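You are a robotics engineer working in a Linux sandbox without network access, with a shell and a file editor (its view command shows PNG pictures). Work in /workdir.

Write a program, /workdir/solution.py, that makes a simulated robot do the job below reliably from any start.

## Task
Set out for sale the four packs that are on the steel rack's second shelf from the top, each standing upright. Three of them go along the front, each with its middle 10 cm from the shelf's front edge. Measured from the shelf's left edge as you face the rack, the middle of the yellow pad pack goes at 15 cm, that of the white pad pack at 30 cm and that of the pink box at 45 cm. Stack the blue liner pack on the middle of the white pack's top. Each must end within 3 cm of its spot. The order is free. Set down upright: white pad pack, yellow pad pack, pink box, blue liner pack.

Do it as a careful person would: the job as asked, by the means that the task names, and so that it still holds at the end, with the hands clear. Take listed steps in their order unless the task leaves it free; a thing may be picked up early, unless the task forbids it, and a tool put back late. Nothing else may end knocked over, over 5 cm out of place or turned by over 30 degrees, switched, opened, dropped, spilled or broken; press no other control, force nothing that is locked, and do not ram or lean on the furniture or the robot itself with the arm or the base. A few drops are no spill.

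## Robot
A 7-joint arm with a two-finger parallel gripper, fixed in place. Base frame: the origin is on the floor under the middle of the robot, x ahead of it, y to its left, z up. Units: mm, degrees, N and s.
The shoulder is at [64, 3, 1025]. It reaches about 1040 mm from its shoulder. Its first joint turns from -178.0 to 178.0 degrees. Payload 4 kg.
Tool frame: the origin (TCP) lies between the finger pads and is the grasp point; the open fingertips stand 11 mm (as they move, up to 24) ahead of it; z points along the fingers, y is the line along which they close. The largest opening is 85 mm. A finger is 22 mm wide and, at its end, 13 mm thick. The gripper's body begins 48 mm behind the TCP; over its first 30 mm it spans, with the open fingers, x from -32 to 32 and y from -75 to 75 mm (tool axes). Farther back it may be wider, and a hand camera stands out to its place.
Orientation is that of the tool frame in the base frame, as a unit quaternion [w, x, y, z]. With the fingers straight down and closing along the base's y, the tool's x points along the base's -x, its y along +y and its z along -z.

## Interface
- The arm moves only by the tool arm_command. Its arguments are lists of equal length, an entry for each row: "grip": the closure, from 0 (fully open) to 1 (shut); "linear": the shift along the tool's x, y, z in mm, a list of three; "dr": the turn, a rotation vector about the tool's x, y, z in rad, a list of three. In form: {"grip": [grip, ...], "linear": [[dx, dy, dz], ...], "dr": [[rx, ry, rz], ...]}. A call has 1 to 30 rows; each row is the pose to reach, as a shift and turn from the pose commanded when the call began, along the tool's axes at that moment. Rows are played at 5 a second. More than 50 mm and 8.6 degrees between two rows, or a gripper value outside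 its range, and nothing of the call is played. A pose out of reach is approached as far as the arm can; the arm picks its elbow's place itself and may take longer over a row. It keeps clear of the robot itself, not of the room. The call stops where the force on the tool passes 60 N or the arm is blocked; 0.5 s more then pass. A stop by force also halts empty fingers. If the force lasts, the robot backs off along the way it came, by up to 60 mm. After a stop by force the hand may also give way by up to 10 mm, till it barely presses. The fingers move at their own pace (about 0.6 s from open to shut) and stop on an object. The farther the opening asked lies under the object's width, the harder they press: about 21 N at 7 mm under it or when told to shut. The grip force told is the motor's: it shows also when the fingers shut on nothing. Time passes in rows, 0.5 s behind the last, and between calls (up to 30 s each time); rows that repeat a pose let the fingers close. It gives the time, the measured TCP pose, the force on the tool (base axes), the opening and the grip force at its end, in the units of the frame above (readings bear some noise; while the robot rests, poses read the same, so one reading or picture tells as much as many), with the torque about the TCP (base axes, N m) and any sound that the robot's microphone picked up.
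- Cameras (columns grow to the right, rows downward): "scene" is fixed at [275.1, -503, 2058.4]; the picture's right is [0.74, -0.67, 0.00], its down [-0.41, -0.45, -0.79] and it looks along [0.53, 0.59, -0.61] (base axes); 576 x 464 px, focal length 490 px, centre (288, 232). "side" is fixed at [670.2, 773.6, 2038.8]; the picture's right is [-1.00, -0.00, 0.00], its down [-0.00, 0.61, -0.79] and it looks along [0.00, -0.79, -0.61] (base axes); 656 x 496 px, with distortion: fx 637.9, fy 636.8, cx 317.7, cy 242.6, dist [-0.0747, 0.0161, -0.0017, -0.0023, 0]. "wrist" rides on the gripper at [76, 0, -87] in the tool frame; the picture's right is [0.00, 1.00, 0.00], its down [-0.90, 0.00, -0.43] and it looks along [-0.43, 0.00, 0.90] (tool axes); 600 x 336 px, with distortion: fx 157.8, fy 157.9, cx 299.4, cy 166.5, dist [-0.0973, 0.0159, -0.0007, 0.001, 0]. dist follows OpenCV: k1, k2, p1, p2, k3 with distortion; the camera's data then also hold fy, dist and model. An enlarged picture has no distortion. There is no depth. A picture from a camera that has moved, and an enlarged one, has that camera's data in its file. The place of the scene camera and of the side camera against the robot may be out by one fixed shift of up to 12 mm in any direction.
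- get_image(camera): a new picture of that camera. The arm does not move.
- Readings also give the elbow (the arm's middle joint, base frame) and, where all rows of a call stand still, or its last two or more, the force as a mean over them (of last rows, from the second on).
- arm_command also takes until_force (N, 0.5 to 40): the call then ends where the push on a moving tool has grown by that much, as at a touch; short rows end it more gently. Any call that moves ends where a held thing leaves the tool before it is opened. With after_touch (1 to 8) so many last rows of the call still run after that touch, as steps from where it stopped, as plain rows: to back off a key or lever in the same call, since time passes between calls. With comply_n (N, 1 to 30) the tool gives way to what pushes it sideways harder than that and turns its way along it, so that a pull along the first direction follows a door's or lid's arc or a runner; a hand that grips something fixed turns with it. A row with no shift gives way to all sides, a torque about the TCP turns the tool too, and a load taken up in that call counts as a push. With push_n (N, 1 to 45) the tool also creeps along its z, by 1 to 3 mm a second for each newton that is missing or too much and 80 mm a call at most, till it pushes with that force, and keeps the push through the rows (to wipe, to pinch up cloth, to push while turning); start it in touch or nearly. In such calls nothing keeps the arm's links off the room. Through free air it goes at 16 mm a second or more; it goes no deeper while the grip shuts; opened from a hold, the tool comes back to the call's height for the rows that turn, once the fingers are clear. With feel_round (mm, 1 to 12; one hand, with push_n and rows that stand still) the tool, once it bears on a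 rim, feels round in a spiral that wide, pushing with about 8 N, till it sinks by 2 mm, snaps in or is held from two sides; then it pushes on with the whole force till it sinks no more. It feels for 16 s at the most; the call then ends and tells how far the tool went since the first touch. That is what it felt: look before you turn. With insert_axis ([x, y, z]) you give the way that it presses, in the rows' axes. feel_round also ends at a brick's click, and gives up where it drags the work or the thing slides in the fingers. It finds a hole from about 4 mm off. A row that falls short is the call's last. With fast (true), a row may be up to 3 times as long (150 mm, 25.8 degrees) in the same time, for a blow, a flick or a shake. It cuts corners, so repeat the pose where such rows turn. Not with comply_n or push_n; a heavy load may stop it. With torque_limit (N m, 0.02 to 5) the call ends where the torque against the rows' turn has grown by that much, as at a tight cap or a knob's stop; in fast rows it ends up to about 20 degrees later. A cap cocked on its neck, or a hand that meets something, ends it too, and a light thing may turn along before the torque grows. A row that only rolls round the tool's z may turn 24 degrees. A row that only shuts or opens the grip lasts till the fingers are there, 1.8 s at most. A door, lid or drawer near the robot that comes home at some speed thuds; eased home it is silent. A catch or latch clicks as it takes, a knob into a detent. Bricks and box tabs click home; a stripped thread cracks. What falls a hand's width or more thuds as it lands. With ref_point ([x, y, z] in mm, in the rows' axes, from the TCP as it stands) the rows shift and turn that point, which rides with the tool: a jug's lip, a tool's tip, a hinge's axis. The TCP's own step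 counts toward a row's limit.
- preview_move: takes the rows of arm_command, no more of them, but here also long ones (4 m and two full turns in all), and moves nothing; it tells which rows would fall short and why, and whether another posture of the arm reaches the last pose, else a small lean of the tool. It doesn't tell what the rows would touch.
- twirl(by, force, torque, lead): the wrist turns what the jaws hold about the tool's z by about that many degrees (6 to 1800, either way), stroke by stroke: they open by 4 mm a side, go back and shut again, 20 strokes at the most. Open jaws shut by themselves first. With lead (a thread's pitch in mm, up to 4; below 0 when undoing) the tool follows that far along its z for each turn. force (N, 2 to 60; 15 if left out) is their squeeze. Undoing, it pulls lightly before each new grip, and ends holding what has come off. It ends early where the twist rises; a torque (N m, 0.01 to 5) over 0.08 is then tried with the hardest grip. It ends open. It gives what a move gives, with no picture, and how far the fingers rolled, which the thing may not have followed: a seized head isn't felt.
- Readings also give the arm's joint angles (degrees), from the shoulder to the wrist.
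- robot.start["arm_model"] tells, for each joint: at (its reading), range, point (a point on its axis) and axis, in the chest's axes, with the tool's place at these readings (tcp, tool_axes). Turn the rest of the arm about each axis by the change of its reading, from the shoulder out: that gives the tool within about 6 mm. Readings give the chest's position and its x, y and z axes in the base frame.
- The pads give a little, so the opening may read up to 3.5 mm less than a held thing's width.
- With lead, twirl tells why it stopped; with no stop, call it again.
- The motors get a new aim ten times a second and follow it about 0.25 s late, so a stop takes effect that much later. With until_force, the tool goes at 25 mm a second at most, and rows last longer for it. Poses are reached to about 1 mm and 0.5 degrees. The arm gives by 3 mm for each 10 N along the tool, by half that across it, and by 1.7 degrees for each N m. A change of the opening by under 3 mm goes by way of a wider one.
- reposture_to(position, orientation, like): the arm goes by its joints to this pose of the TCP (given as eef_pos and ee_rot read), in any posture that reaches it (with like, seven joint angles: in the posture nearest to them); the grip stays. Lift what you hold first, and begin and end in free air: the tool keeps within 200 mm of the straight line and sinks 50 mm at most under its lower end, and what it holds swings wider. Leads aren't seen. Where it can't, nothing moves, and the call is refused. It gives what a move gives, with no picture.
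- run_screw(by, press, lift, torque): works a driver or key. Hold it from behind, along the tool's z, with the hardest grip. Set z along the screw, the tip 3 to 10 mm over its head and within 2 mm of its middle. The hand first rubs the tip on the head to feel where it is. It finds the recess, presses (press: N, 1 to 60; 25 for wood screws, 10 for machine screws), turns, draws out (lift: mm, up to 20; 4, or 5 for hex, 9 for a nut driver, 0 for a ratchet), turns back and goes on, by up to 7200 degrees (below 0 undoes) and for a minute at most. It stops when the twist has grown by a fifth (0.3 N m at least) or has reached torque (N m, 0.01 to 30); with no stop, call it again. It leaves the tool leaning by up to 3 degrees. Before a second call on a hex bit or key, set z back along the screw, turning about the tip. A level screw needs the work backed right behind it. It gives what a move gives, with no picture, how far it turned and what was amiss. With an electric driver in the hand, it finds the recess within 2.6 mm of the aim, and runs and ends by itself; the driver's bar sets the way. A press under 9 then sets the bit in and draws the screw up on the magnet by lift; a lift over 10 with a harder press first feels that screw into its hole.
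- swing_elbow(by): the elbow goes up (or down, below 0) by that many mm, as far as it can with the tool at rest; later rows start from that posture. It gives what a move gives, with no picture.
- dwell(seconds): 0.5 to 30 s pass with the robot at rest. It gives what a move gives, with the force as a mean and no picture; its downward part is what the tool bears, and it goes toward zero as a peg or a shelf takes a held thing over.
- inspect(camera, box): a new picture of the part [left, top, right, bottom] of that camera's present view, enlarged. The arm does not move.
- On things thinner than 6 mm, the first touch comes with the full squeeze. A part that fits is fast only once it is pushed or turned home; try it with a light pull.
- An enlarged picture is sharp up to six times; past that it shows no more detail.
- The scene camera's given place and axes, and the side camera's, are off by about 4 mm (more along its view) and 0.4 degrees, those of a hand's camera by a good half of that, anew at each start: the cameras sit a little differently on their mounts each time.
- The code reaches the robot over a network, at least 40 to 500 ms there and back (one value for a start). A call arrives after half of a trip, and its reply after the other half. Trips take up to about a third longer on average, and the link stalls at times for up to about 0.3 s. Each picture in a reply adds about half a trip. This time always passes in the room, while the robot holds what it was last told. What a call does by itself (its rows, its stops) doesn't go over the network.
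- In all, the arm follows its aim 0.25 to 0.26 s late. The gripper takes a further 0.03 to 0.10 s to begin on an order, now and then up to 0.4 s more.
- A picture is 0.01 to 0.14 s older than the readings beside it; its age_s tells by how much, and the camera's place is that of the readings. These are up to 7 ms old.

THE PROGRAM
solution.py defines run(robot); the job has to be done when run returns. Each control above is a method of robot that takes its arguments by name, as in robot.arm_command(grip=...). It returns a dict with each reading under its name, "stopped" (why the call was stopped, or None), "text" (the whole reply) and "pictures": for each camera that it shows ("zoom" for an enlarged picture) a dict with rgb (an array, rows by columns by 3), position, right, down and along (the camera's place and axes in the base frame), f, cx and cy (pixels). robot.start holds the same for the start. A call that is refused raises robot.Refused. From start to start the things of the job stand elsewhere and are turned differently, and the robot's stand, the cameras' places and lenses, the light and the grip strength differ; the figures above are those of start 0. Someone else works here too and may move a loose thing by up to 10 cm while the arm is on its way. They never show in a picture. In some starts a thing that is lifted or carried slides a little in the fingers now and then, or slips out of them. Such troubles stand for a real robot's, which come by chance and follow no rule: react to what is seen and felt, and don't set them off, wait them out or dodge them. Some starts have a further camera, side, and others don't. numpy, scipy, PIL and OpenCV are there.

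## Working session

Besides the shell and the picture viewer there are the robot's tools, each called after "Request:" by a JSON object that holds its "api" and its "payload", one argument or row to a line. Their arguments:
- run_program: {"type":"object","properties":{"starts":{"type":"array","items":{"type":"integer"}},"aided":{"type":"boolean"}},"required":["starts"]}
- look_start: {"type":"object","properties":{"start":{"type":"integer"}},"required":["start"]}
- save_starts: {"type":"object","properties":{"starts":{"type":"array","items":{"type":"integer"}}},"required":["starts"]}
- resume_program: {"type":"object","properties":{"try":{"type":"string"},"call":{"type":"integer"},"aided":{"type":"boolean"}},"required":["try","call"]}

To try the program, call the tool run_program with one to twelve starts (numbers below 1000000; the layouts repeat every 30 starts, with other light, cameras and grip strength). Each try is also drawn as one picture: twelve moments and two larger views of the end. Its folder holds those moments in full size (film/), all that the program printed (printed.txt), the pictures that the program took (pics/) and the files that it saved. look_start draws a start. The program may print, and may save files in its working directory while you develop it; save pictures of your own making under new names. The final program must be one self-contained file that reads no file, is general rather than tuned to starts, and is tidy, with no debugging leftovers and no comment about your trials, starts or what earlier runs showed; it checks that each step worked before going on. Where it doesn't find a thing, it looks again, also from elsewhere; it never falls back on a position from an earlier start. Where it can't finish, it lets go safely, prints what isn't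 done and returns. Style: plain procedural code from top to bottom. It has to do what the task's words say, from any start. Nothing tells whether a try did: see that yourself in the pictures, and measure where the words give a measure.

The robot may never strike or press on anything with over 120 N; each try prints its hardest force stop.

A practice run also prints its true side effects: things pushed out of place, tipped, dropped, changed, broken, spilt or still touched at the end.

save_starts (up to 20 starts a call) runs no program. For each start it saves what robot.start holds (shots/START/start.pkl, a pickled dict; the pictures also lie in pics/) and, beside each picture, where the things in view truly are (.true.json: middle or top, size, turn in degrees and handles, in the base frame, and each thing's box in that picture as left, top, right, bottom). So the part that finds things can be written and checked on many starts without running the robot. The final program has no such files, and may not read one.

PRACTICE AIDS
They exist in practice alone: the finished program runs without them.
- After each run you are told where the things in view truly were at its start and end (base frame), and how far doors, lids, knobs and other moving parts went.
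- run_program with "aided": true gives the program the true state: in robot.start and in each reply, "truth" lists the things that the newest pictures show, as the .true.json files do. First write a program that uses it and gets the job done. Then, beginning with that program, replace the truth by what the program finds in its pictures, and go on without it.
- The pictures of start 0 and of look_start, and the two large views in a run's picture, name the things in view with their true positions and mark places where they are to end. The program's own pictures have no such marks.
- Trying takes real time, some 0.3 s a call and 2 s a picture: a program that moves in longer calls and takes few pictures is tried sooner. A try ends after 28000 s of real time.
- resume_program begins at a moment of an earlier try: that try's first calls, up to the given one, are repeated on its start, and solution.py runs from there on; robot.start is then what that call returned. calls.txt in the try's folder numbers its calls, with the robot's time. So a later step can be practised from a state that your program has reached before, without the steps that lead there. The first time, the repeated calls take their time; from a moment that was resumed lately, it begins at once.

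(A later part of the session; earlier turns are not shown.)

Request:
{"api": "look_start", "payload": {
  "start": 2
}}

```text
clock: 0.0
eef_pos: [372.9, 14.8, 1129.3]
ee_rot: [0.0, 0.0, 1.0, 0.0]
contact_force: [1.0, -0.2, 0.5]
torque: [0.01, 0.01, 0.01]
grip_width: 85.4
grasp_force: 0.1
joint angles: [127.5, -49.1, 53.7, 92.7, 42.1, 114.6, 114.8]
elbow: [259.7, -247.6, 1304.9]
chest position: [0.0, 0.0, 1024.7]
chest axes: [[1.0, 0.0, 0.0], [0.0, 1.0, 0.0], [0.0, 0.0, 1.0]]
pictures: runs/002_start2/pics/000_scene.png, runs/002_start2/pics/000_wrist.png
```

```bash
mkdir -p /workdir/dev; cd /workdir; cat > dev/common.py <<'E'
import pickle,json,cv2,numpy as np,glob,os
def load(i): return pickle.load(open(f'/workdir/shots/{i}/start.pkl','rb'))
def truth(i): return json.load(open(f'/workdir/shots/{i}/pics/000_scene.true.json'))['things']
def Rz(a):
    c,s=np.cos(a),np.sin(a); return np.array([[c,-s,0],[s,c,0],[0,0,1]])
def rack_true(things):
    for t in things:
        if 'left panel' in t['name']:
            a=np.radians(t['yaw']+90); R=Rz(a)
            o=np.array(t['top'])-R@np.array([258,-355,0]); return o,a
    return None
def proj(c,P):
    P=np.asarray(P,float)-np.asarray(c['position'])
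    z=P@np.asarray(c['along']);x=P@np.asarray(c['right'])/z;y=P@np.asarray(c['down'])/z
    if 'dist' in c and c['dist'] is not None:
        k1,k2,p1,p2,k3=c['dist'];r=x*x+y*y;g=1+k1*r+k2*r*r+k3*r**3
        x,y=x*g+2*p1*x*y+p2*(r+2*x*x),y*g+p1*(r+2*y*y)+2*p2*x*y
    return np.stack([c['f']*x+c['cx'],c.get('fy',c['f'])*y+c['cy']],-1)
def ray(c,uv):
    uv=np.asarray(uv,float).reshape(-1,1,2)
    K=np.array([[c['f'],0,c['cx']],[0,c.get('fy',c['f']),c['cy']],[0,0,1]])
    n=cv2.undistortPointsIter(uv,K,np.asarray(c.get('dist',np.zeros(5)),float),None,None,(3,50,1e-8))[:,0]
    return n[:,:1]*np.asarray(c['right'])+n[:,1:]*np.asarray(c['down'])+np.asarray(c['along'])
E
python3 -c "
import sys; sys.path.insert(0,'dev')
from common import *
for i in range(20):
    T=truth(i); r=rack_true(T)
    if r is None: print(i,'none'); continue
    o,a=r; R=Rz(a)
    s=f'{i:2d} o={o.round()} a={np.degrees(a):.0f} '
    for n in ['white pad','yellow pad','pink tampon','blue liner']:
        t=[x for x in T if x['name'].startswith(n)][0]
        p=R.T@(np.array(t['centre'])-o)
        s+=f' {n[:1]}:({p[0]:.0f},{p[1]:.0f},{(t[\"yaw\"]-np.degrees(a)+90)%180-90:.0f})'
    st=load(i); e=R.T@(np.array(st['eef_pos'])-o); b=R.T@(np.array([60,0,1025])-o)
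    print(s,'tcp',e.round()[:2],'sh',b.round()[:2], st['joint angles'])
for i in (4,7,8):
    p=load(i)['pictures']['scene']
    cv2.imwrite(f'pics/big{i}.png',cv2.resize(p['rgb'][...,::-1],None,fx=2.2,fy=2.2,interpolation=cv2.INTER_CUBIC))
"
```

```text
 0 o=[ 600.  400. 1377.] a=0  w:(151,-120,0) y:(103,-468,0) p:(75,-570,51) b:(269,-520,-20) tcp [-227. -379.] sh [-540. -400.] [128.6, -49.1, 53.8, 92.7, 42.1, 114.5, 113.8]
 1 o=[ 600.  400. 1377.] a=0  w:(149,-75,0) y:(90,-442,0) p:(92,-592,-7) b:(250,-512,-4) tcp [-228. -373.] sh [-540. -400.] [4.4, -0.2, -0.3, 91.4, 0.0, 88.8, 175.3]
 2 o=[ 284.  213. 1377.] a=45  w:(143,-187,0) y:(76,-440,0) p:(74,-631,24) b:(243,-566,-47) tcp [ -77. -203.] sh [-308.    8.] [127.5, -49.1, 53.7, 92.7, 42.1, 114.6, 114.8]
 3 o=[ 600.  300. 1377.] a=0  w:(172,-129,0) y:(125,-440,0) p:(114,-581,13) b:(275,-520,-20) tcp [-227. -322.] sh [-540. -300.] [-7.4, 0.0, -2.9, 91.2, -0.2, 88.8, -175.3]
4 none
 5 o=[ 400.  350. 1377.] a=0  w:(159,-210,0) y:(98,-441,0) p:(113,-645,-14) b:(234,-536,64) tcp [ -60. -214.] sh [-340. -350.] [20.7, -0.3, -4.9, 91.5, 0.0, 88.8, 154.4]
 6 o=[ 600.  400. 1377.] a=0  w:(133,-156,0) y:(108,-436,0) p:(84,-578,-28) b:(240,-509,79) tcp [-228. -380.] sh [-540. -400.] [128.3, -49.1, 53.8, 92.7, 42.1, 114.5, 114.1]
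 7 o=[ 400.  300. 1377.] a=0  w:(111,-133,0) y:(85,-451,0) p:(85,-616,84) b:(254,-541,19) tcp [ -53. -180.] sh [-340. -300.] [117.0, -16.8, 74.3, 93.2, 16.2, 91.4, 137.1]
 8 o=[ 7.080e+02 -1.000e+00  1.377e+03] a=-45  w:(145,-92,0) y:(97,-433,0) p:(138,-645,-33) b:(274,-570,31) tcp [-224. -249.] sh [-458. -458.] [84.9, -10.9, 76.2, 92.9, 10.6, 89.7, 171.0]
 9 o=[ 566.  -72. 1377.] a=-45  w:(129,-121,0) y:(73,-436,0) p:(102,-549,-14) b:(252,-533,-3) tcp [-178.   66.] sh [-408. -307.] [-20.1, 25.4, -56.3, 69.5, 21.0, 95.3, 148.6]
10 o=[ 400.  200. 1377.] a=0  w:(107,-191,0) y:(109,-430,0) p:(123,-638,-53) b:(260,-545,-18) tcp [ -40. -298.] sh [-340. -200.] [93.5, -34.7, 65.9, 92.6, 32.0, 101.2, 154.8]
11 o=[ 600.  400. 1377.] a=0  w:(147,-81,0) y:(89,-465,0) p:(121,-576,-42) b:(271,-511,-5) tcp [-228. -374.] sh [-540. -400.] [7.9, -0.3, 3.3, 91.5, 0.1, 88.8, 175.3]
12 o=[ 600.  400. 1377.] a=0  w:(118,-226,0) y:(111,-442,0) p:(106,-565,-88) b:(253,-546,-68) tcp [-227. -398.] sh [-540. -400.] [-110.7, -26.0, -72.8, 89.9, -25.0, 97.5, -143.8]
13 o=[ 500.  500. 1377.] a=0  w:(153,-163,0) y:(134,-428,0) p:(114,-627,-80) b:(238,-573,9) tcp [-111. -215.] sh [-440. -500.] [36.5, 16.9, -6.1, 71.1, 1.7, 92.0, 137.8]
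14 o=[ 450.  450. 1377.] a=0  w:(175,-50,0) y:(118,-440,0) p:(98,-605,-75) b:(277,-507,-1) tcp [ -60. -166.] sh [-390. -450.] [45.2, 16.6, 7.0, 71.4, -2.0, 92.1, 141.4]
15 o=[ 450.  450. 1377.] a=0  w:(159,-228,0) y:(117,-452,0) p:(131,-603,-42) b:(278,-545,-37) tcp [ -79. -413.] sh [-390. -450.] [109.4, -24.8, 71.7, 93.0, 23.5, 94.9, 142.6]
16 o=[ 500.  200. 1377.] a=0  w:(158,-141,0) y:(85,-440,0) p:(146,-640,33) b:(258,-501,-29) tcp [-111. -496.] sh [-440. -200.] [-32.0, 17.7, 15.3, 70.2, -4.6, 92.6, -133.6]
17 o=[ 600.  200. 1377.] a=0  w:(160,-144,0) y:(82,-461,0) p:(112,-594,-57) b:(238,-515,-39) tcp [-109. -291.] sh [-540. -200.] [-1.3, 17.4, 16.0, 70.8, -4.7, 92.5, -163.6]
18 o=[ 400.  200. 1377.] a=0  w:(162,-146,0) y:(95,-449,0) p:(116,-638,-72) b:(258,-515,73) tcp [ 89. 177.] sh [-340. -200.] [43.6, 39.9, 8.0, 33.3, -5.4, 107.1, 141.0]
19 o=[ 600.  400. 1377.] a=0  w:(115,-70,0) y:(74,-451,0) p:(114,-612,-13) b:(223,-507,-10) tcp [-228. -373.] sh [-540. -400.] [4.6, -0.2, -0.1, 91.4, 0.0, 88.8, 175.3]
```

View /workdir/runs/002_start2/pics/000_scene.png

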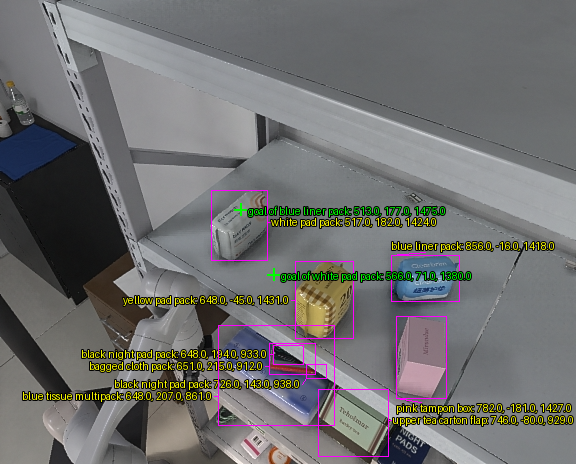

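View /workdir/pics/big4.png

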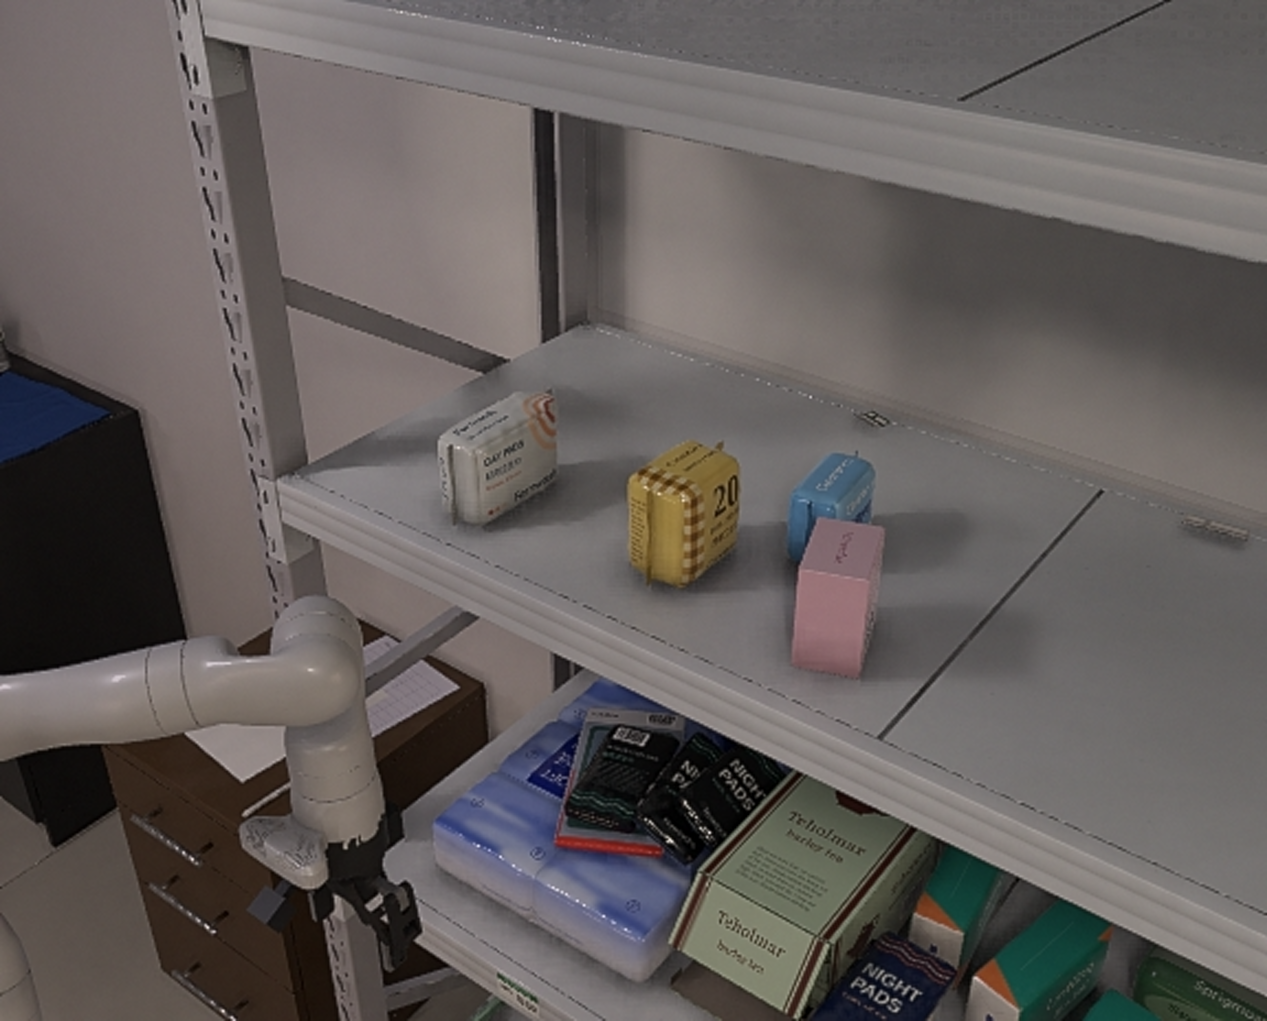

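View /workdir/pics/big8.png

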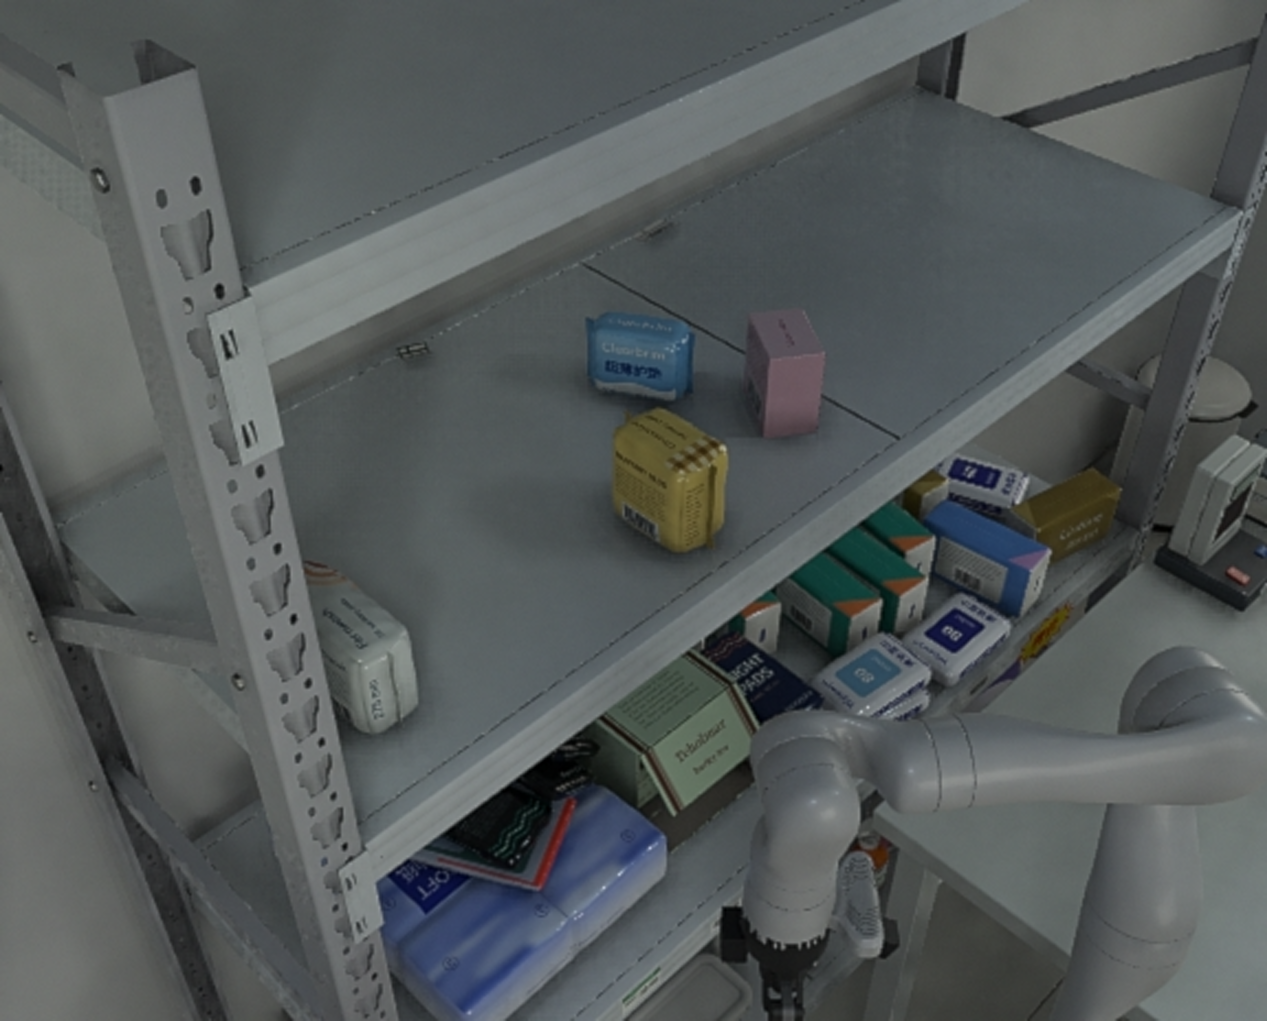

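```bash
cd /workdir; cat > dev/rect.py <<'E'
import sys; sys.path.insert(0,'/workdir/dev')
from common import *
def rectify(c,o,a,org,du,dv,nu,nv):
    U,V=np.meshgrid(np.arange(nu),np.arange(nv))
    P=np.array(org)+U[...,None]*np.array(du)+V[...,None]*np.array(dv)
    uv=proj(c,P@Rz(a).T+o).astype(np.float32)
    return cv2.remap(np.ascontiguousarray(c['rgb'][...,::-1]),uv[...,0],uv[...,1],cv2.INTER_CUBIC)
def grid(im,org_u,org_v,su,sv,step=100):
    h,w=im.shape[:2]
    for k in range(-3000,3000,step):
        u=int(round((k-org_u)/su)); v=int(round((k-org_v)/sv))
        if 0<=u<w: cv2.line(im,(u,0),(u,12),(0,255,0),1); cv2.putText(im,str(k),(u+2,22),0,0.35,(0,255,0)); im[::6,u]=(0,255,0)
        if 0<=v<h: cv2.putText(im,str(k),(2,v-2),0,0.35,(0,255,0)); im[v,::6]=(0,255,0)
    return im
if __name__=='__main__':
    rows=[]
    for i in (7,8,5,15):
        c=load(i)['pictures']['scene']; o,a=rack_true(truth(i))
        f=grid(rectify(c,o,a,(0,150,700),(0,-2,0),(0,0,-2),850,450),150,700,-2,-2)
        t=grid(rectify(c,o,a,(750,150,0),(0,-2,0),(-2,0,0),850,450),150,750,-2,-2)
        rows.append(np.hstack([f,t]))
    cv2.imwrite('/workdir/pics/rect.png',np.vstack(rows))
E
python3 dev/rect.py
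```

```text
(no output)
```

View /workdir/pics/rect.png

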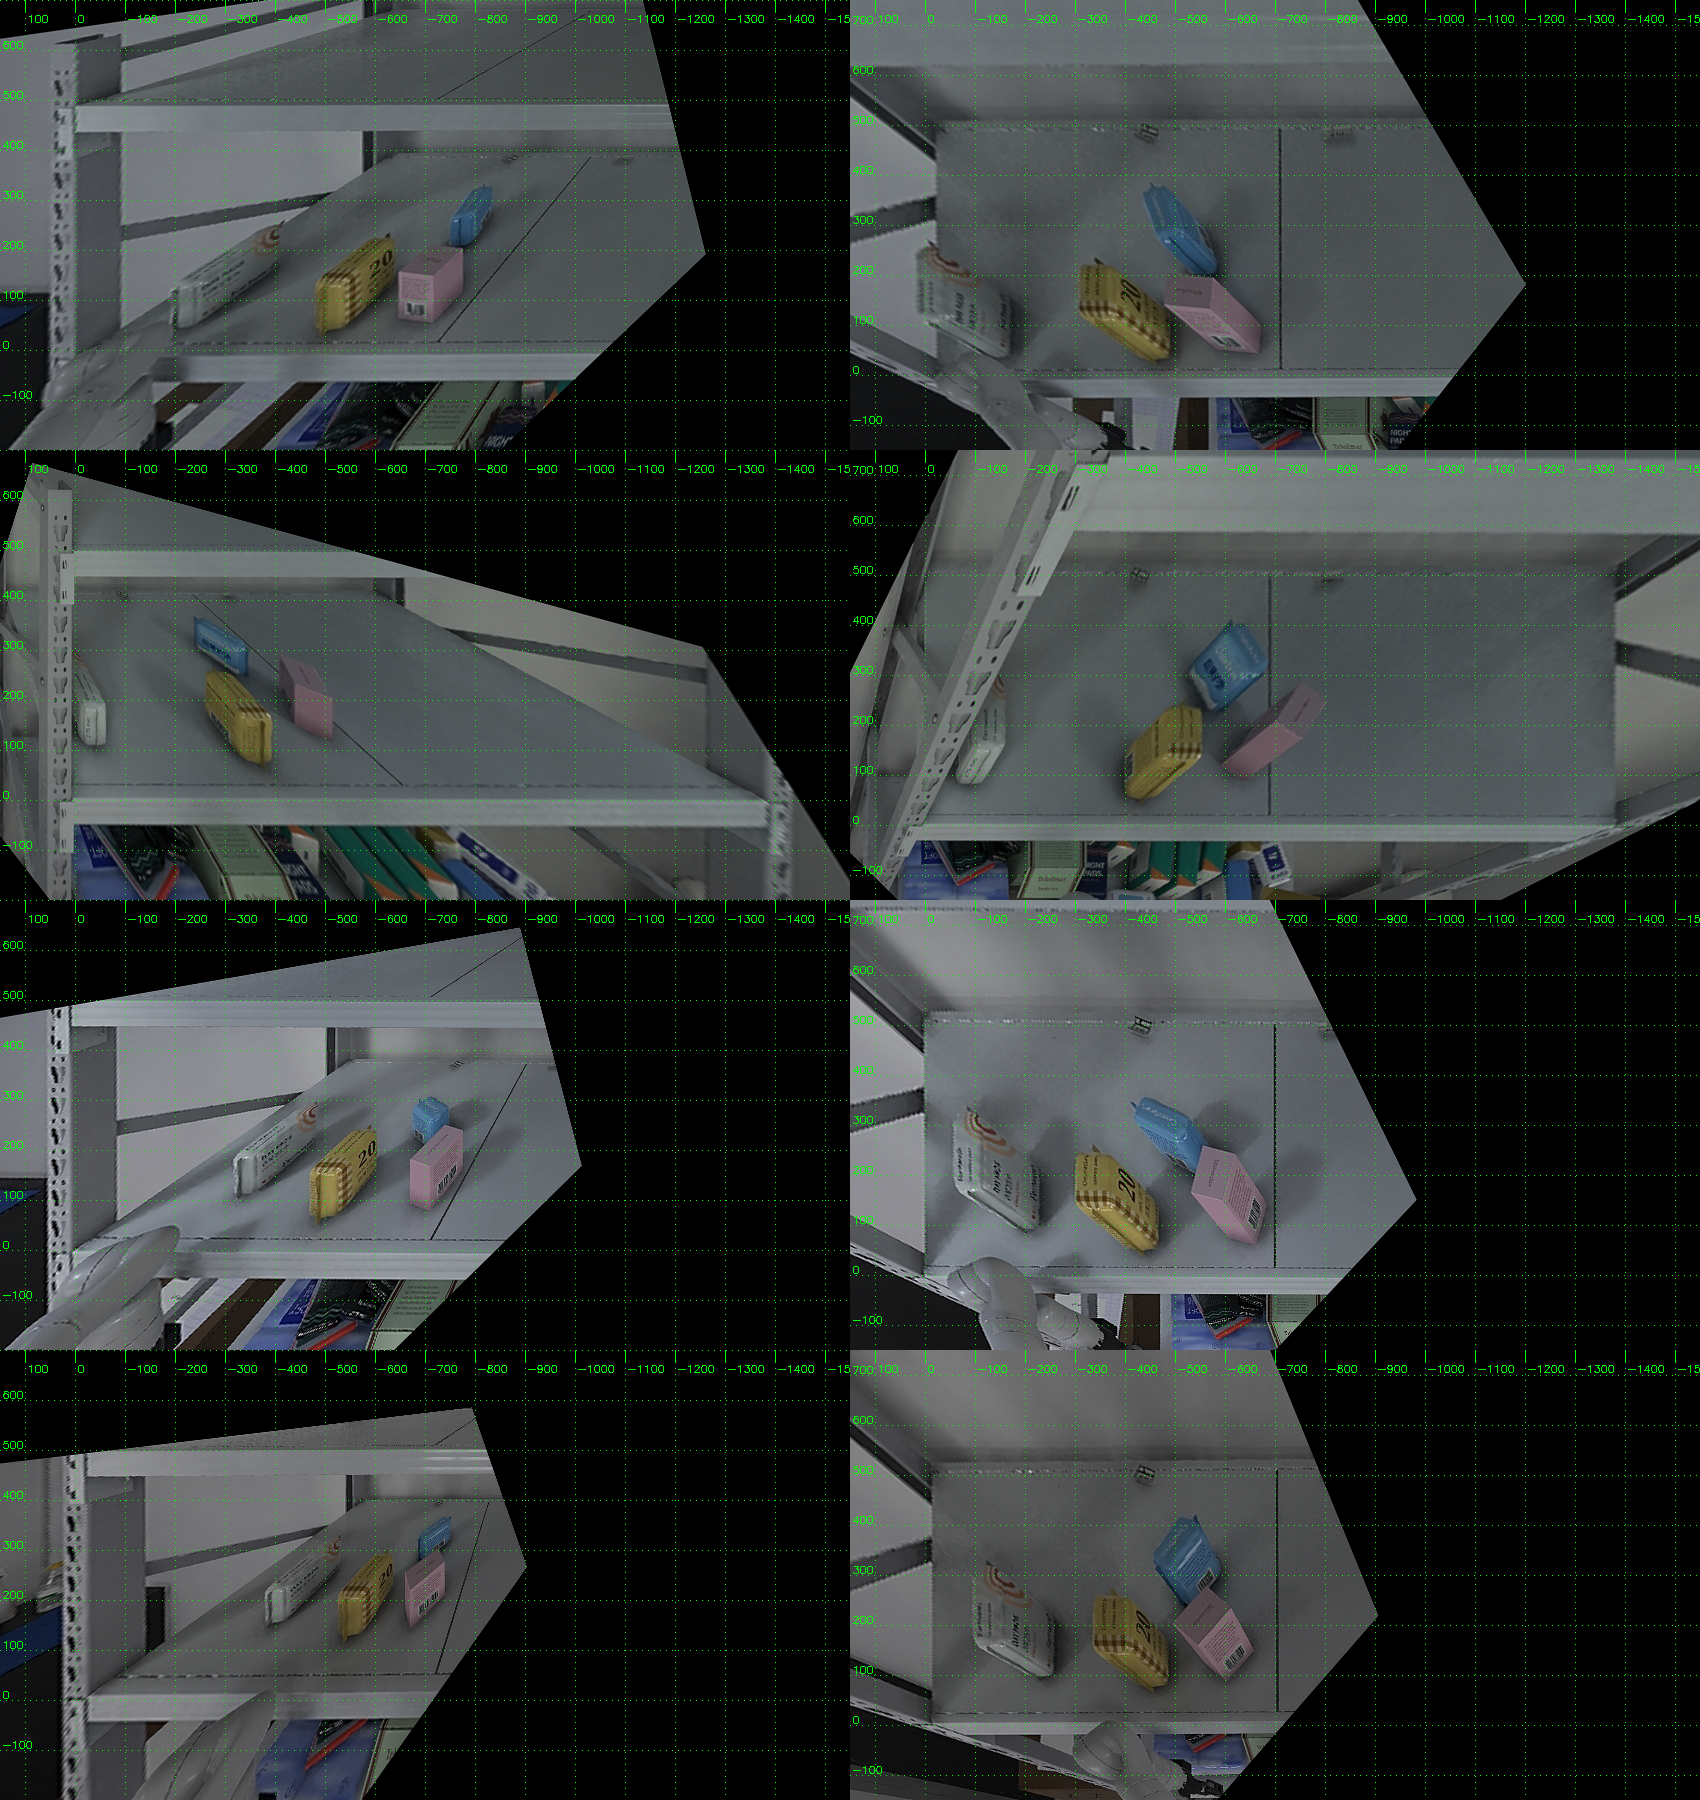

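```bash
cd /workdir; cat > dev/kin.py <<'E'
import numpy as np
from scipy.spatial.transform import Rotation as Rot
def Rz(a):
    c,s=np.cos(a),np.sin(a); return np.array([[c,-s,0],[s,c,0],[0,0,1.]])
def arm_of(start):
    m=start['arm_model']; ch=np.array(start['chest position']); A=np.array(start['chest axes']).T
    ax=np.array(m['axis'])@A.T; ax/=np.linalg.norm(ax,axis=1)[:,None]
    return dict(at=np.array(m['at']),lim=np.array(m['range']),pt=np.array(m['point'])@A.T+ch,ax=ax,tcp=A@np.array(m['tcp'])+ch,R=Rot.from_matrix(A@np.array(m['tool_axes']).T).as_matrix())
def fk(arm,q):
    q=np.atleast_2d(q); n=len(q)
    R=np.tile(np.eye(3),(n,1,1)); t=np.zeros((n,3)); P=[];A=[]
    for i in range(7):
        p,a=arm['pt'][i],arm['ax'][i]
        P.append(R@p+t); A.append(R@a)
        K=np.cross(np.eye(3),a); th=np.radians(q[:,i]-arm['at'][i])[:,None,None]
        R=R@(np.eye(3)+np.sin(th)*K+(1-np.cos(th))*(K@K)); t=P[-1]-R@p
    return R@arm['tcp']+t,R@arm['R'],np.stack(P,1),np.stack(A,1)
def ik(arm,p,R,q0,it=40,pull=None):
    p=np.atleast_2d(p); R=R.reshape(-1,3,3); q=np.array(np.broadcast_to(q0,(len(p),7)),float)
    for k in range(it):
        t,Rt,P,A=fk(arm,q)
        e=np.hstack([(p-t)/300,Rot.from_matrix(R@Rt.transpose(0,2,1)).as_rotvec()])
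        J=np.concatenate([np.cross(A,t[:,None]-P)/300,A],2).transpose(0,2,1)
        Ji=J.transpose(0,2,1)@np.linalg.inv(J@J.transpose(0,2,1)+2e-3*np.eye(6))
        d=(Ji@e[...,None])[...,0]
        if pull is not None and k<it-10:
            g=np.radians(pull-q)*np.array([0,0,.4,0,0,0,0]); d+=g-(Ji@J@g[...,None])[...,0]
        d*=np.minimum(1,0.4/np.abs(d).max(1,keepdims=True).clip(1e-9))
        q=np.clip(q+np.degrees(d),arm['lim'][:,0]+3,arm['lim'][:,1]-3)
    return q,np.linalg.norm(e,axis=1)*300
def tool_R(az,pitch):
    az,pitch=np.radians(az),np.radians(pitch)
    z=np.array([np.cos(az)*np.cos(pitch),np.sin(az)*np.cos(pitch),-np.sin(pitch)]); y=np.array([np.sin(az),-np.cos(az),0])
    return np.column_stack([np.cross(y,z),y,z])
def quat(R):
    x,y,z,w=Rot.from_matrix(R).as_quat(); return [w,x,y,z]
def mat(q): return Rot.from_quat([q[1],q[2],q[3],q[0]]).as_matrix()
E
python3 -c "
import sys; sys.path.insert(0,'dev')
from common import *
from kin import *
np.set_printoptions(precision=1,suppress=True,linewidth=150)
a=arm_of(load(0))
for i in (1,5,9,12,18):
    s=load(i); t,R,P,A=fk(a,s['joint angles']); print(t,s['eef_pos'],P[0,3],s['elbow'])
t,R,P,A=fk(a,np.zeros(7)); print(P,A,t,R)
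for p,az,pi in [((520,100,1550),0,25),((320,100,1550),0,25),((830,-120,1425),-20,15),((660,-50,1430),0,30),((460,-50,1430),0,30),((700,-165,1430),-70,10)]:
    q,e=ik(a,np.array(p,float),tool_R(az,pi),np.array([0,0,0,60,0,50,0.]),pull=np.zeros(7)); print(p,q,e,fk(a,q)[2][0,3])
"
```

```text
[[ 371.5   27.  1129.3]] [371.7, 27.0, 1129.3] [  58.9   -5.5 1445.4] [57.0, -6.5, 1443.9]
[[ 339.9  135.7 1129.2]] [340.1, 135.6, 1129.3] [  59.4   -6.1 1445.4] [60.1, -5.1, 1446.5]
[[ 486.1  100.4 1129.1]] [486.0, 100.7, 1129.3] [ 222.2  -68.2 1406.9] [220.3, -65.4, 1405.5]
[[ 373.2    1.7 1129.2]] [373.2, 2.2, 1129.4] [ 117.7  181.  1400.2] [120.1, 179.8, 1398.7]
[[ 488.6  377.1 1128.6]] [489.1, 377.2, 1129.4] [ 259.7  182.7 1346.8] [263.8, 181.3, 1346.3]
[[[  59.9    0.   896.2]
  [  59.9   -5.4 1024.6]
  [  60.   -11.7 1235. ]
  [  60.    -5.5 1445.4]
  [  60.     1.  1653.8]
  [  60.     1.1 1759.7]
  [  60.1    1.2 1927.2]]] [[[ 0.  0.  1.]
  [ 0.  1.  0.]
  [-0.  0. -1.]
  [-0.  1.  0.]
  [-0.  0. -1.]
  [ 0.  1.  0.]
  [-0. -0. -1.]]] [[  60.1    1.2 2069.2]] [[[-1. -0.  0.]
  [ 0. -1.  0.]
  [ 0.  0.  1.]]]
(520, 100, 1550) [[ 28.8  -0.4  -0.   41.8  26.5  77.9 -19. ]] [0.] [  60.2   -6.  1445.4]
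(320, 100, 1550) [[-11.8 -23.1 -22.6  50.7   4.5  86.9 -12. ]] [0.] [-104.7   28.4 1410.8]
(830, -120, 1425) [[ -2.2  27.4   0.   42.6  27.9  39.1 -27.1]] [0.] [ 253.6  -12.9 1398. ]
(660, -50, 1430) [[-8.8  7.6  0.  55.3 -9.  57.7  9.2]] [0.] [ 114.4  -13.9 1441.6]
(460, -50, 1430) [[-17.2 -18.    1.9  77.4 -18.   63.3  18.6]] [0.] [ -65.7   33.1 1424.9]
(700, -165, 1430) [[ 12.7  38.9   0.   26.4  77.8  87.6 -64.3]] [0.] [ 318.7   52.6 1352.2]
```

```bash
cd /workdir; cat > solution.py <<'E'
import sys,pickle,time; sys.path.insert(0,'/workdir/dev')
from common import rack_true
from kin import *
import os
def run(robot):
    np.set_printoptions(precision=1,suppress=True,linewidth=150)
    s=robot.start; arm=arm_of(s); o,a=rack_true(s['truth']); Rr=Rz(a); log=[]
    print(os.getcwd(), s['truth'][:2])
    q=np.array(s['joint angles'])
    def go(qt):
        t,R,_,_=fk(arm,qt); t0=time.time()
        r=robot.reposture_to(position=t[0].tolist(),orientation=quat(R[0]),like=list(map(float,qt)))
        print('go',np.array(qt),'->',np.array(r['joint angles']),r['clock'],np.array(r['eef_pos'])-t[0],r['stopped'],round(time.time()-t0,1)); return r
    via=np.array([0,-35,0,100,0,90,90.])
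    for k in (0.5,1): r=go(q+(via-q)*k)
    print(r['text'])
    q=np.array([0,-25,0,55,0,85,0.]); r=go((via+q)/2); r=go(q)
    for (X,Y,Z,az,pi) in [(-150,-350,170,0,15),(-60,-400,180,0,25),(-60,-150,150,0,20),(20,-520,190,0,20),(-40,-470,70,0,15)]:
        q,e=ik(arm,o+Rr@np.array([X,Y,Z]),Rr@tool_R(az,pi),q,pull=np.zeros(7)); q=q[0]; print(e)
        r=go(q)
        t0=time.time(); g=robot.get_image(camera='wrist'); log.append(g); print(g['clock'],time.time()-t0,list(g['pictures']))
        t0=time.time(); g=robot.inspect(camera='wrist',box=[200,30,400,200]); log.append(g); print(g['clock'],time.time()-t0)
        print({k:(v if k!='rgb' else v.shape) for k,v in g['pictures']['zoom'].items()})
    print(g['text'])
    t0=time.time(); g=robot.arm_command(grip=[0,0],linear=[[0,0,-20],[0,0,-40]],dr=[[0,0,0]]*2); print(g['text'],list(g['pictures']),time.time()-t0); log.append(g)
    g=robot.get_image(camera='scene'); log.append(g)
    from common import proj
    u,v=proj(g['pictures']['scene'],np.array(g['eef_pos'])-100*mat(g['ee_rot'])[:,2])
    g=robot.inspect(camera='scene',box=[int(max(0,u-120)),int(max(0,v-120)),int(min(576,u+120)),int(min(464,v+120))]); log.append(g)
    g=robot.inspect(camera='wrist',box=[0,0,600,336]); log.append(g); print({k:(v if k!='rgb' else v.shape) for k,v in g['pictures']['zoom'].items()})
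    pickle.dump(log,open('log.pkl','wb'))
E
```

```text
(no output)
```

Request:
{"api": "run_program", "payload": {
  "starts": [1],
  "aided": true
}}

```text
start 1: the program crashed; ended at 12 s after 5 calls; force stops 0; side effects: none; picture: runs/003_start1/film.png
truly, at the start (base frame, mm): white pad pack middle [749.0, 325.0, 1424.0], turned 0.0 degrees; third shelf's left panel top [858.0, 45.0, 1377.0], turned -90.0 degrees; yellow pad pack middle [690.0, -42.0, 1431.0], turned 0.0 degrees; pink tampon box middle [692.0, -192.0, 1427.0], turned -7.0 degrees; blue liner pack middle [850.0, -112.0, 1418.0], turned -4.0 degrees; upper tea carton flap middle [721.0, -133.0, 929.0], turned to 41.9 degrees (shut 0.0, open 140.0)
truly, at the end (base frame, mm): white pad pack middle [749.0, 325.0, 1424.0], turned 0.0 degrees; third shelf's left panel top [858.0, 45.0, 1377.0], turned -90.0 degrees; yellow pad pack middle [690.0, -42.0, 1431.0], turned 0.0 degrees; pink tampon box middle [692.0, -192.0, 1427.0], turned -7.0 degrees; blue liner pack middle [850.0, -112.0, 1418.0], turned -4.0 degrees
truly, parts that move: upper tea carton flap turns from 0 (shut) to 140 (open) degrees: 41.9 at the start, 41.9 to 41.9 on the way, 41.9 at the end
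/workdir/runs/003_start1 [{'name': 'white pad pack', 'centre': [749.0, 325.0, 1424.0], 'size': [157.0, 68.0, 95.0], 'yaw': 0.0, 'tilt': 0, 'foot_top_z': [1377.0, 1472.0]}, {'name': "third shelf's left panel", 'top': [858.0, 45.0, 1377.0], 'size': [670.0, 477.0], 'yaw': -90.0}]
go [  2.2 -17.6  -0.1  95.7   0.   89.4 132.7] -> [  0.8 -17.4  -1.   95.5  -0.4  89.7 133. ] 2.9 [-0.2 -0.   0.3] None 2.4
go [  0. -35.   0. 100.   0.  90.  90.] -> [  1.7 -35.    0.1  99.9   0.8  90.2  88.6] 5.9 [-0.5  0.2  0.4] None 2.0
clock: 5.9
eef_pos: [233.8, 1.7, 1222.1]
ee_rot: [0.153, 0.69, 0.691, 0.152]
contact_force: [-1.1, -0.1, 0.1]
torque: [-0.01, -0.03, 0.01]
grip_width: 85.2
grasp_force: 0.0
joint angles: [1.7, -35.0, 0.1, 99.9, 0.8, 90.2, 88.6]
elbow: [-182.1, -13.5, 1370.7]
chest position: [0.0, 0.1, 1024.7]
chest axes: [[1.0, 0.0, 0.0], [0.0, 1.0, 0.0], [0.0, 0.0, 1.0]]
go [  0.  -30.    0.   77.5   0.   87.5  45. ] -> [  1.  -29.8   0.1  77.3   0.7  87.7  44.6] 8.9 [ 0.3 -0.5  0.2] None 2.5
go [  0. -25.   0.  55.   0.  85.   0.] -> [  0.2 -25.1   0.   55.1   0.2  85.   -0.3] 11.9 [-0.6  0.2 -0.1] None 1.7
[0.]
Traceback (most recent call last):
  File "solution.py", line 20, in run
    r=go(q)
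  File "solution.py", line 12, in go
    r=robot.reposture_to(position=t[0].tolist(),orientation=quat(R[0]),like=list(map(float,qt)))
Refused: it found no way there; nothing moved
```

```bash
cd /workdir; ls -R runs/003_start1 | head -30; cat runs/003_start1/calls.txt; python3 -c "
import sys; sys.path.insert(0,'dev')
from common import *
from kin import *
np.set_printoptions(precision=1,suppress=True,linewidth=150)
a=arm_of(load(1)); q0=np.array([0,-25,0,55,0,85,0.])
q,e=ik(a,np.array([450,50,1547.]),tool_R(0,15),q0,pull=np.zeros(7)); print(q,e)
print(fk(a,q0+(q[0]-q0)*np.linspace(0,1,6)[:,None])[0])
"
```

```text
runs/003_start1:
calls.txt
film
film.png
pics
printed.txt
solution.py

runs/003_start1/film:
00_0s.png
01_0s.png
02_6s.png
03_6s.png
04_6s.png
05_6s.png
06_12s.png
07_12s.png
08_12s.png
09_12s.png
10_12s.png
11_12s.png

runs/003_start1/pics:
000_scene.json
000_scene.png
000_wrist.json
000_wrist.png
1 2.9 s reposture_to
2 5.9 s reposture_to
3 8.9 s reposture_to
4 11.9 s reposture_to
[[  8.9 -19.   -6.7  68.1  16.7  57.9 -15.2]] [0.]
[[ 319.8    1.5 1547.4]
 [ 348.8    3.8 1548.1]
 [ 376.6    9.5 1548.4]
 [ 402.9   18.9 1548.3]
 [ 427.5   32.4 1547.9]
 [ 450.    50.  1547. ]]
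```

View /workdir/runs/003_start1/film.png

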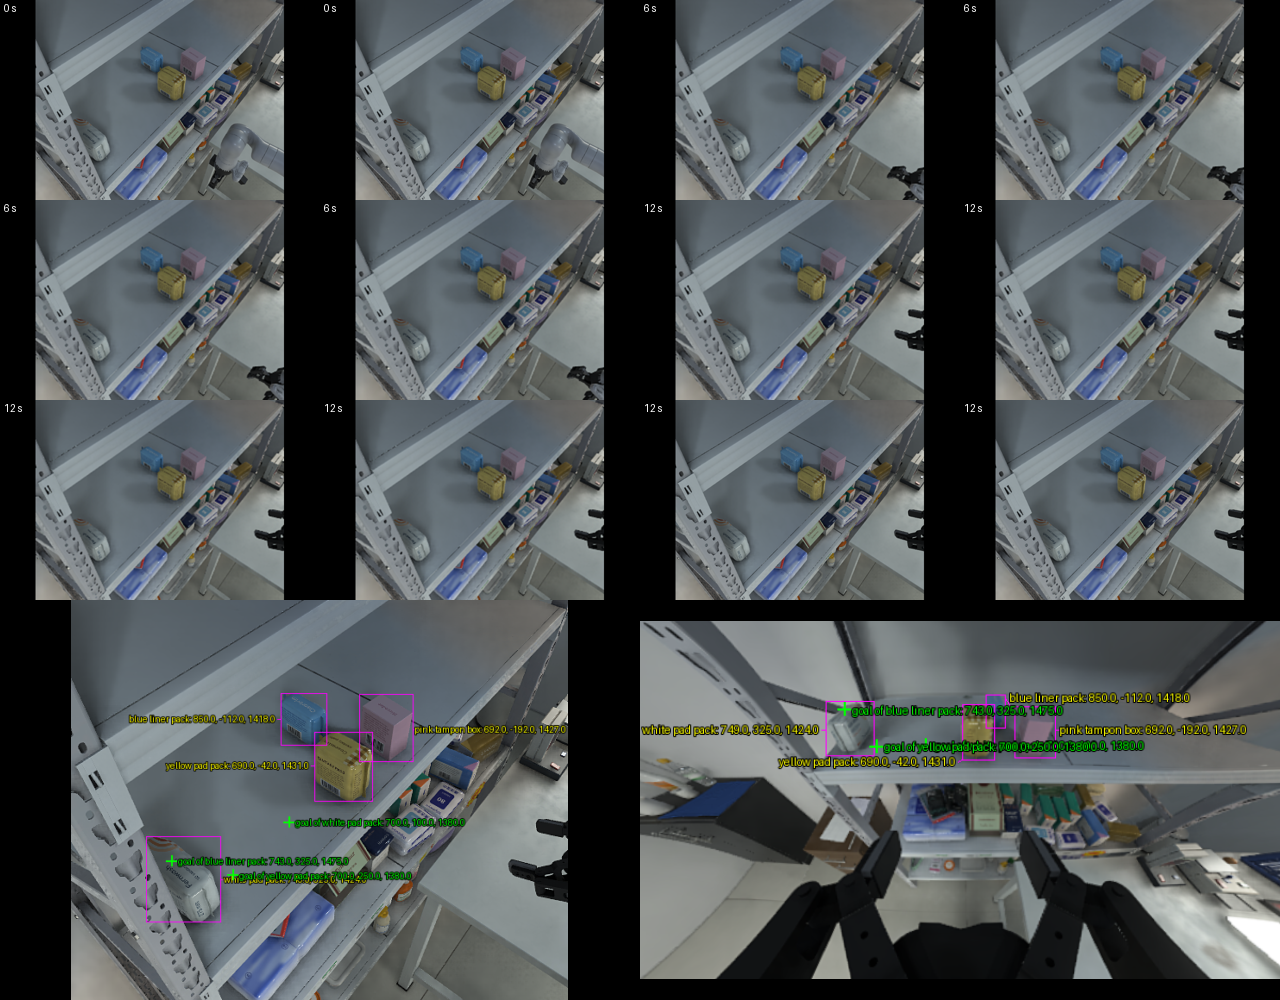

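```bash
cd /workdir; cat > solution.py <<'E'
import sys,pickle,time; sys.path.insert(0,'/workdir/dev')
from common import rack_true
from kin import *
import os
def run(robot):
    np.set_printoptions(precision=1,suppress=True,linewidth=150)
    s=robot.start; arm=arm_of(s); o,a=rack_true(s['truth']); Rr=Rz(a); log=[]
    q=np.array(s['joint angles']); S={'r':s}
    def go(qt):
        t,R,_,_=fk(arm,qt); t0=time.time()
        try: r=robot.reposture_to(position=t[0].tolist(),orientation=quat(R[0]),like=list(map(float,qt)))
        except robot.Refused as e: print('refused',qt,e); return
        S['r']=r
        print('go',np.array(qt),'->',np.array(r['joint angles']),r['clock'],np.array(r['eef_pos'])-t[0],r['stopped'],round(time.time()-t0,1)); return r
    def lin(p,R,step=30,grip=0):
        r=S['r']; p0=np.array(r['eef_pos']); R0=mat(r['ee_rot']); d=R0.T@(p-p0); w=Rot.from_matrix(R0.T@R).as_rotvec()
        n=int(max(1,np.ceil(np.linalg.norm(d)/step),np.ceil(np.degrees(np.linalg.norm(w))/6))); k=np.arange(1,n+1)[:,None]/n; t0=time.time()
        r=S['r']=robot.arm_command(grip=[grip]*n,linear=(k*d).tolist(),dr=(k*w).tolist())
        print('lin',n,np.array(r['joint angles']),r['clock'],np.array(r['eef_pos'])-p,np.degrees(Rot.from_matrix(mat(r['ee_rot']).T@R).as_rotvec()),r['stopped'],list(r.get('pictures',[])),round(time.time()-t0,1)); return r
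    via=np.array([0,-35,0,100,0,90,90.])
    r=go(via)
    q=np.array([0,-25,0,55,0,85,0.]); r=go(q)
    go(np.array([8.9,-19,-6.7,68.1,16.7,57.9,-15.2]))
    go(np.array([0,-19,0,68.1,0,57.9,0]))
    go(np.array([0,-20,0,60,0,70,0]))
    for (X,Y,Z,az,pi) in [(-150,-350,170,0,15),(-60,-400,180,0,25),(-60,-150,150,0,20),(20,-520,190,0,20),(-40,-470,70,0,15)]:
        r=lin(o+Rr@np.array([X,Y,Z]),Rr@tool_R(az,pi))
        t0=time.time(); g=robot.get_image(camera='wrist'); log.append(g); print(g['clock'],time.time()-t0,list(g['pictures']))
        t0=time.time(); g=robot.inspect(camera='wrist',box=[200,30,400,200]); log.append(g); print(g['clock'],time.time()-t0)
    print({k:(v if k!='rgb' else v.shape) for k,v in g['pictures']['zoom'].items()})
    print(g['text'])
    print(r['text'])
    r=lin(o+Rr@np.array([-30,-300,150]),Rr@tool_R(-50,10))
    g=robot.get_image(camera='scene'); log.append(g)
    from common import proj
    u,v=proj(g['pictures']['scene'],np.array(r['eef_pos'])-100*mat(r['ee_rot'])[:,2])
    g=robot.inspect(camera='scene',box=[int(max(0,u-120)),int(max(0,v-120)),int(min(576,u+120)),int(min(464,v+120))]); log.append(g)
    g=robot.inspect(camera='wrist',box=[0,0,600,336]); log.append(g); print({k:(v if k!='rgb' else v.shape) for k,v in g['pictures']['zoom'].items()})
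    pickle.dump(log,open('log.pkl','wb'))
E
```

```text
(no output)
```

Request:
{"api": "run_program", "payload": {
  "starts": [1],
  "aided": true
}}

```text
start 1: the program crashed; ended at 16 s after 7 calls; force stops 0; side effects: none; picture: runs/004_start1/film.png
truly, at the start (base frame, mm): white pad pack middle [749.0, 325.0, 1424.0], turned 0.0 degrees; third shelf's left panel top [858.0, 45.0, 1377.0], turned -90.0 degrees; yellow pad pack middle [690.0, -42.0, 1431.0], turned 0.0 degrees; pink tampon box middle [692.0, -192.0, 1427.0], turned -7.0 degrees; blue liner pack middle [850.0, -112.0, 1418.0], turned -4.0 degrees; upper tea carton flap middle [721.0, -133.0, 929.0], turned to 41.9 degrees (shut 0.0, open 140.0)
truly, at the end (base frame, mm): white pad pack middle [749.0, 325.0, 1424.0], turned 0.0 degrees; third shelf's left panel top [858.0, 45.0, 1377.0], turned -90.0 degrees; yellow pad pack middle [690.0, -42.0, 1431.0], turned 0.0 degrees; pink tampon box middle [692.0, -192.0, 1427.0], turned -7.0 degrees; blue liner pack middle [850.0, -112.0, 1418.0], turned -4.0 degrees
truly, parts that move: upper tea carton flap turns from 0 (shut) to 140 (open) degrees: 41.9 at the start, 41.9 to 41.9 on the way, 41.9 at the end
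go [  0. -35.   0. 100.   0.  90.  90.] -> [  1.4 -34.9   0.2  99.9   0.7  90.1  89.1] 5.1 [-0.1  0.   0.2] None 2.8
go [  0. -25.   0.  55.   0.  85.   0.] -> [  0.1 -25.    0.   55.1  -0.1  85.    0. ] 10.3 [ 0.4  0.3 -0.2] None 3.8
refused [  8.9 -19.   -6.7  68.1  16.7  57.9 -15.2] it found no way there; nothing moved
go [  0.  -19.    0.   68.1   0.   57.9   0. ] -> [  0.1 -18.9   0.1  67.8   0.   58.3   0.2] 12.5 [-0.1 -0.3  0.1] None 1.6
go [  0 -20   0  60   0  70   0] -> [  0.1 -20.3   0.1  60.5  -0.2  69.5   0. ] 13.9 [-0.1 -0.1  0.1] None 0.8
lin 3 [  9.5 -18.4  -6.8  67.2  17.5  59.1 -15.5] 15.7 [ 0.7  0.2 -0.1] [0.3 0.5 0.2] None [] 1.0
Traceback (most recent call last):
  File "solution.py", line 28, in run
    t0=time.time(); g=robot.get_image(camera='wrist'); log.append(g); print(g['clock'],time.time()-t0,list(g['pictures']))
                                                                            ~^^^^^^^^^
KeyError: 'clock'
```

```bash
cd /workdir; sed -i "s/print(g\['clock'\],time.time()-t0,list(g\['pictures'\]))/print(time.time()-t0,list(g))/; s/print(g\['clock'\],time.time()-t0)/print(time.time()-t0)/" solution.py; sed -i '/go(np.array(\[/d' solution.py
```

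```text
(no output)
```

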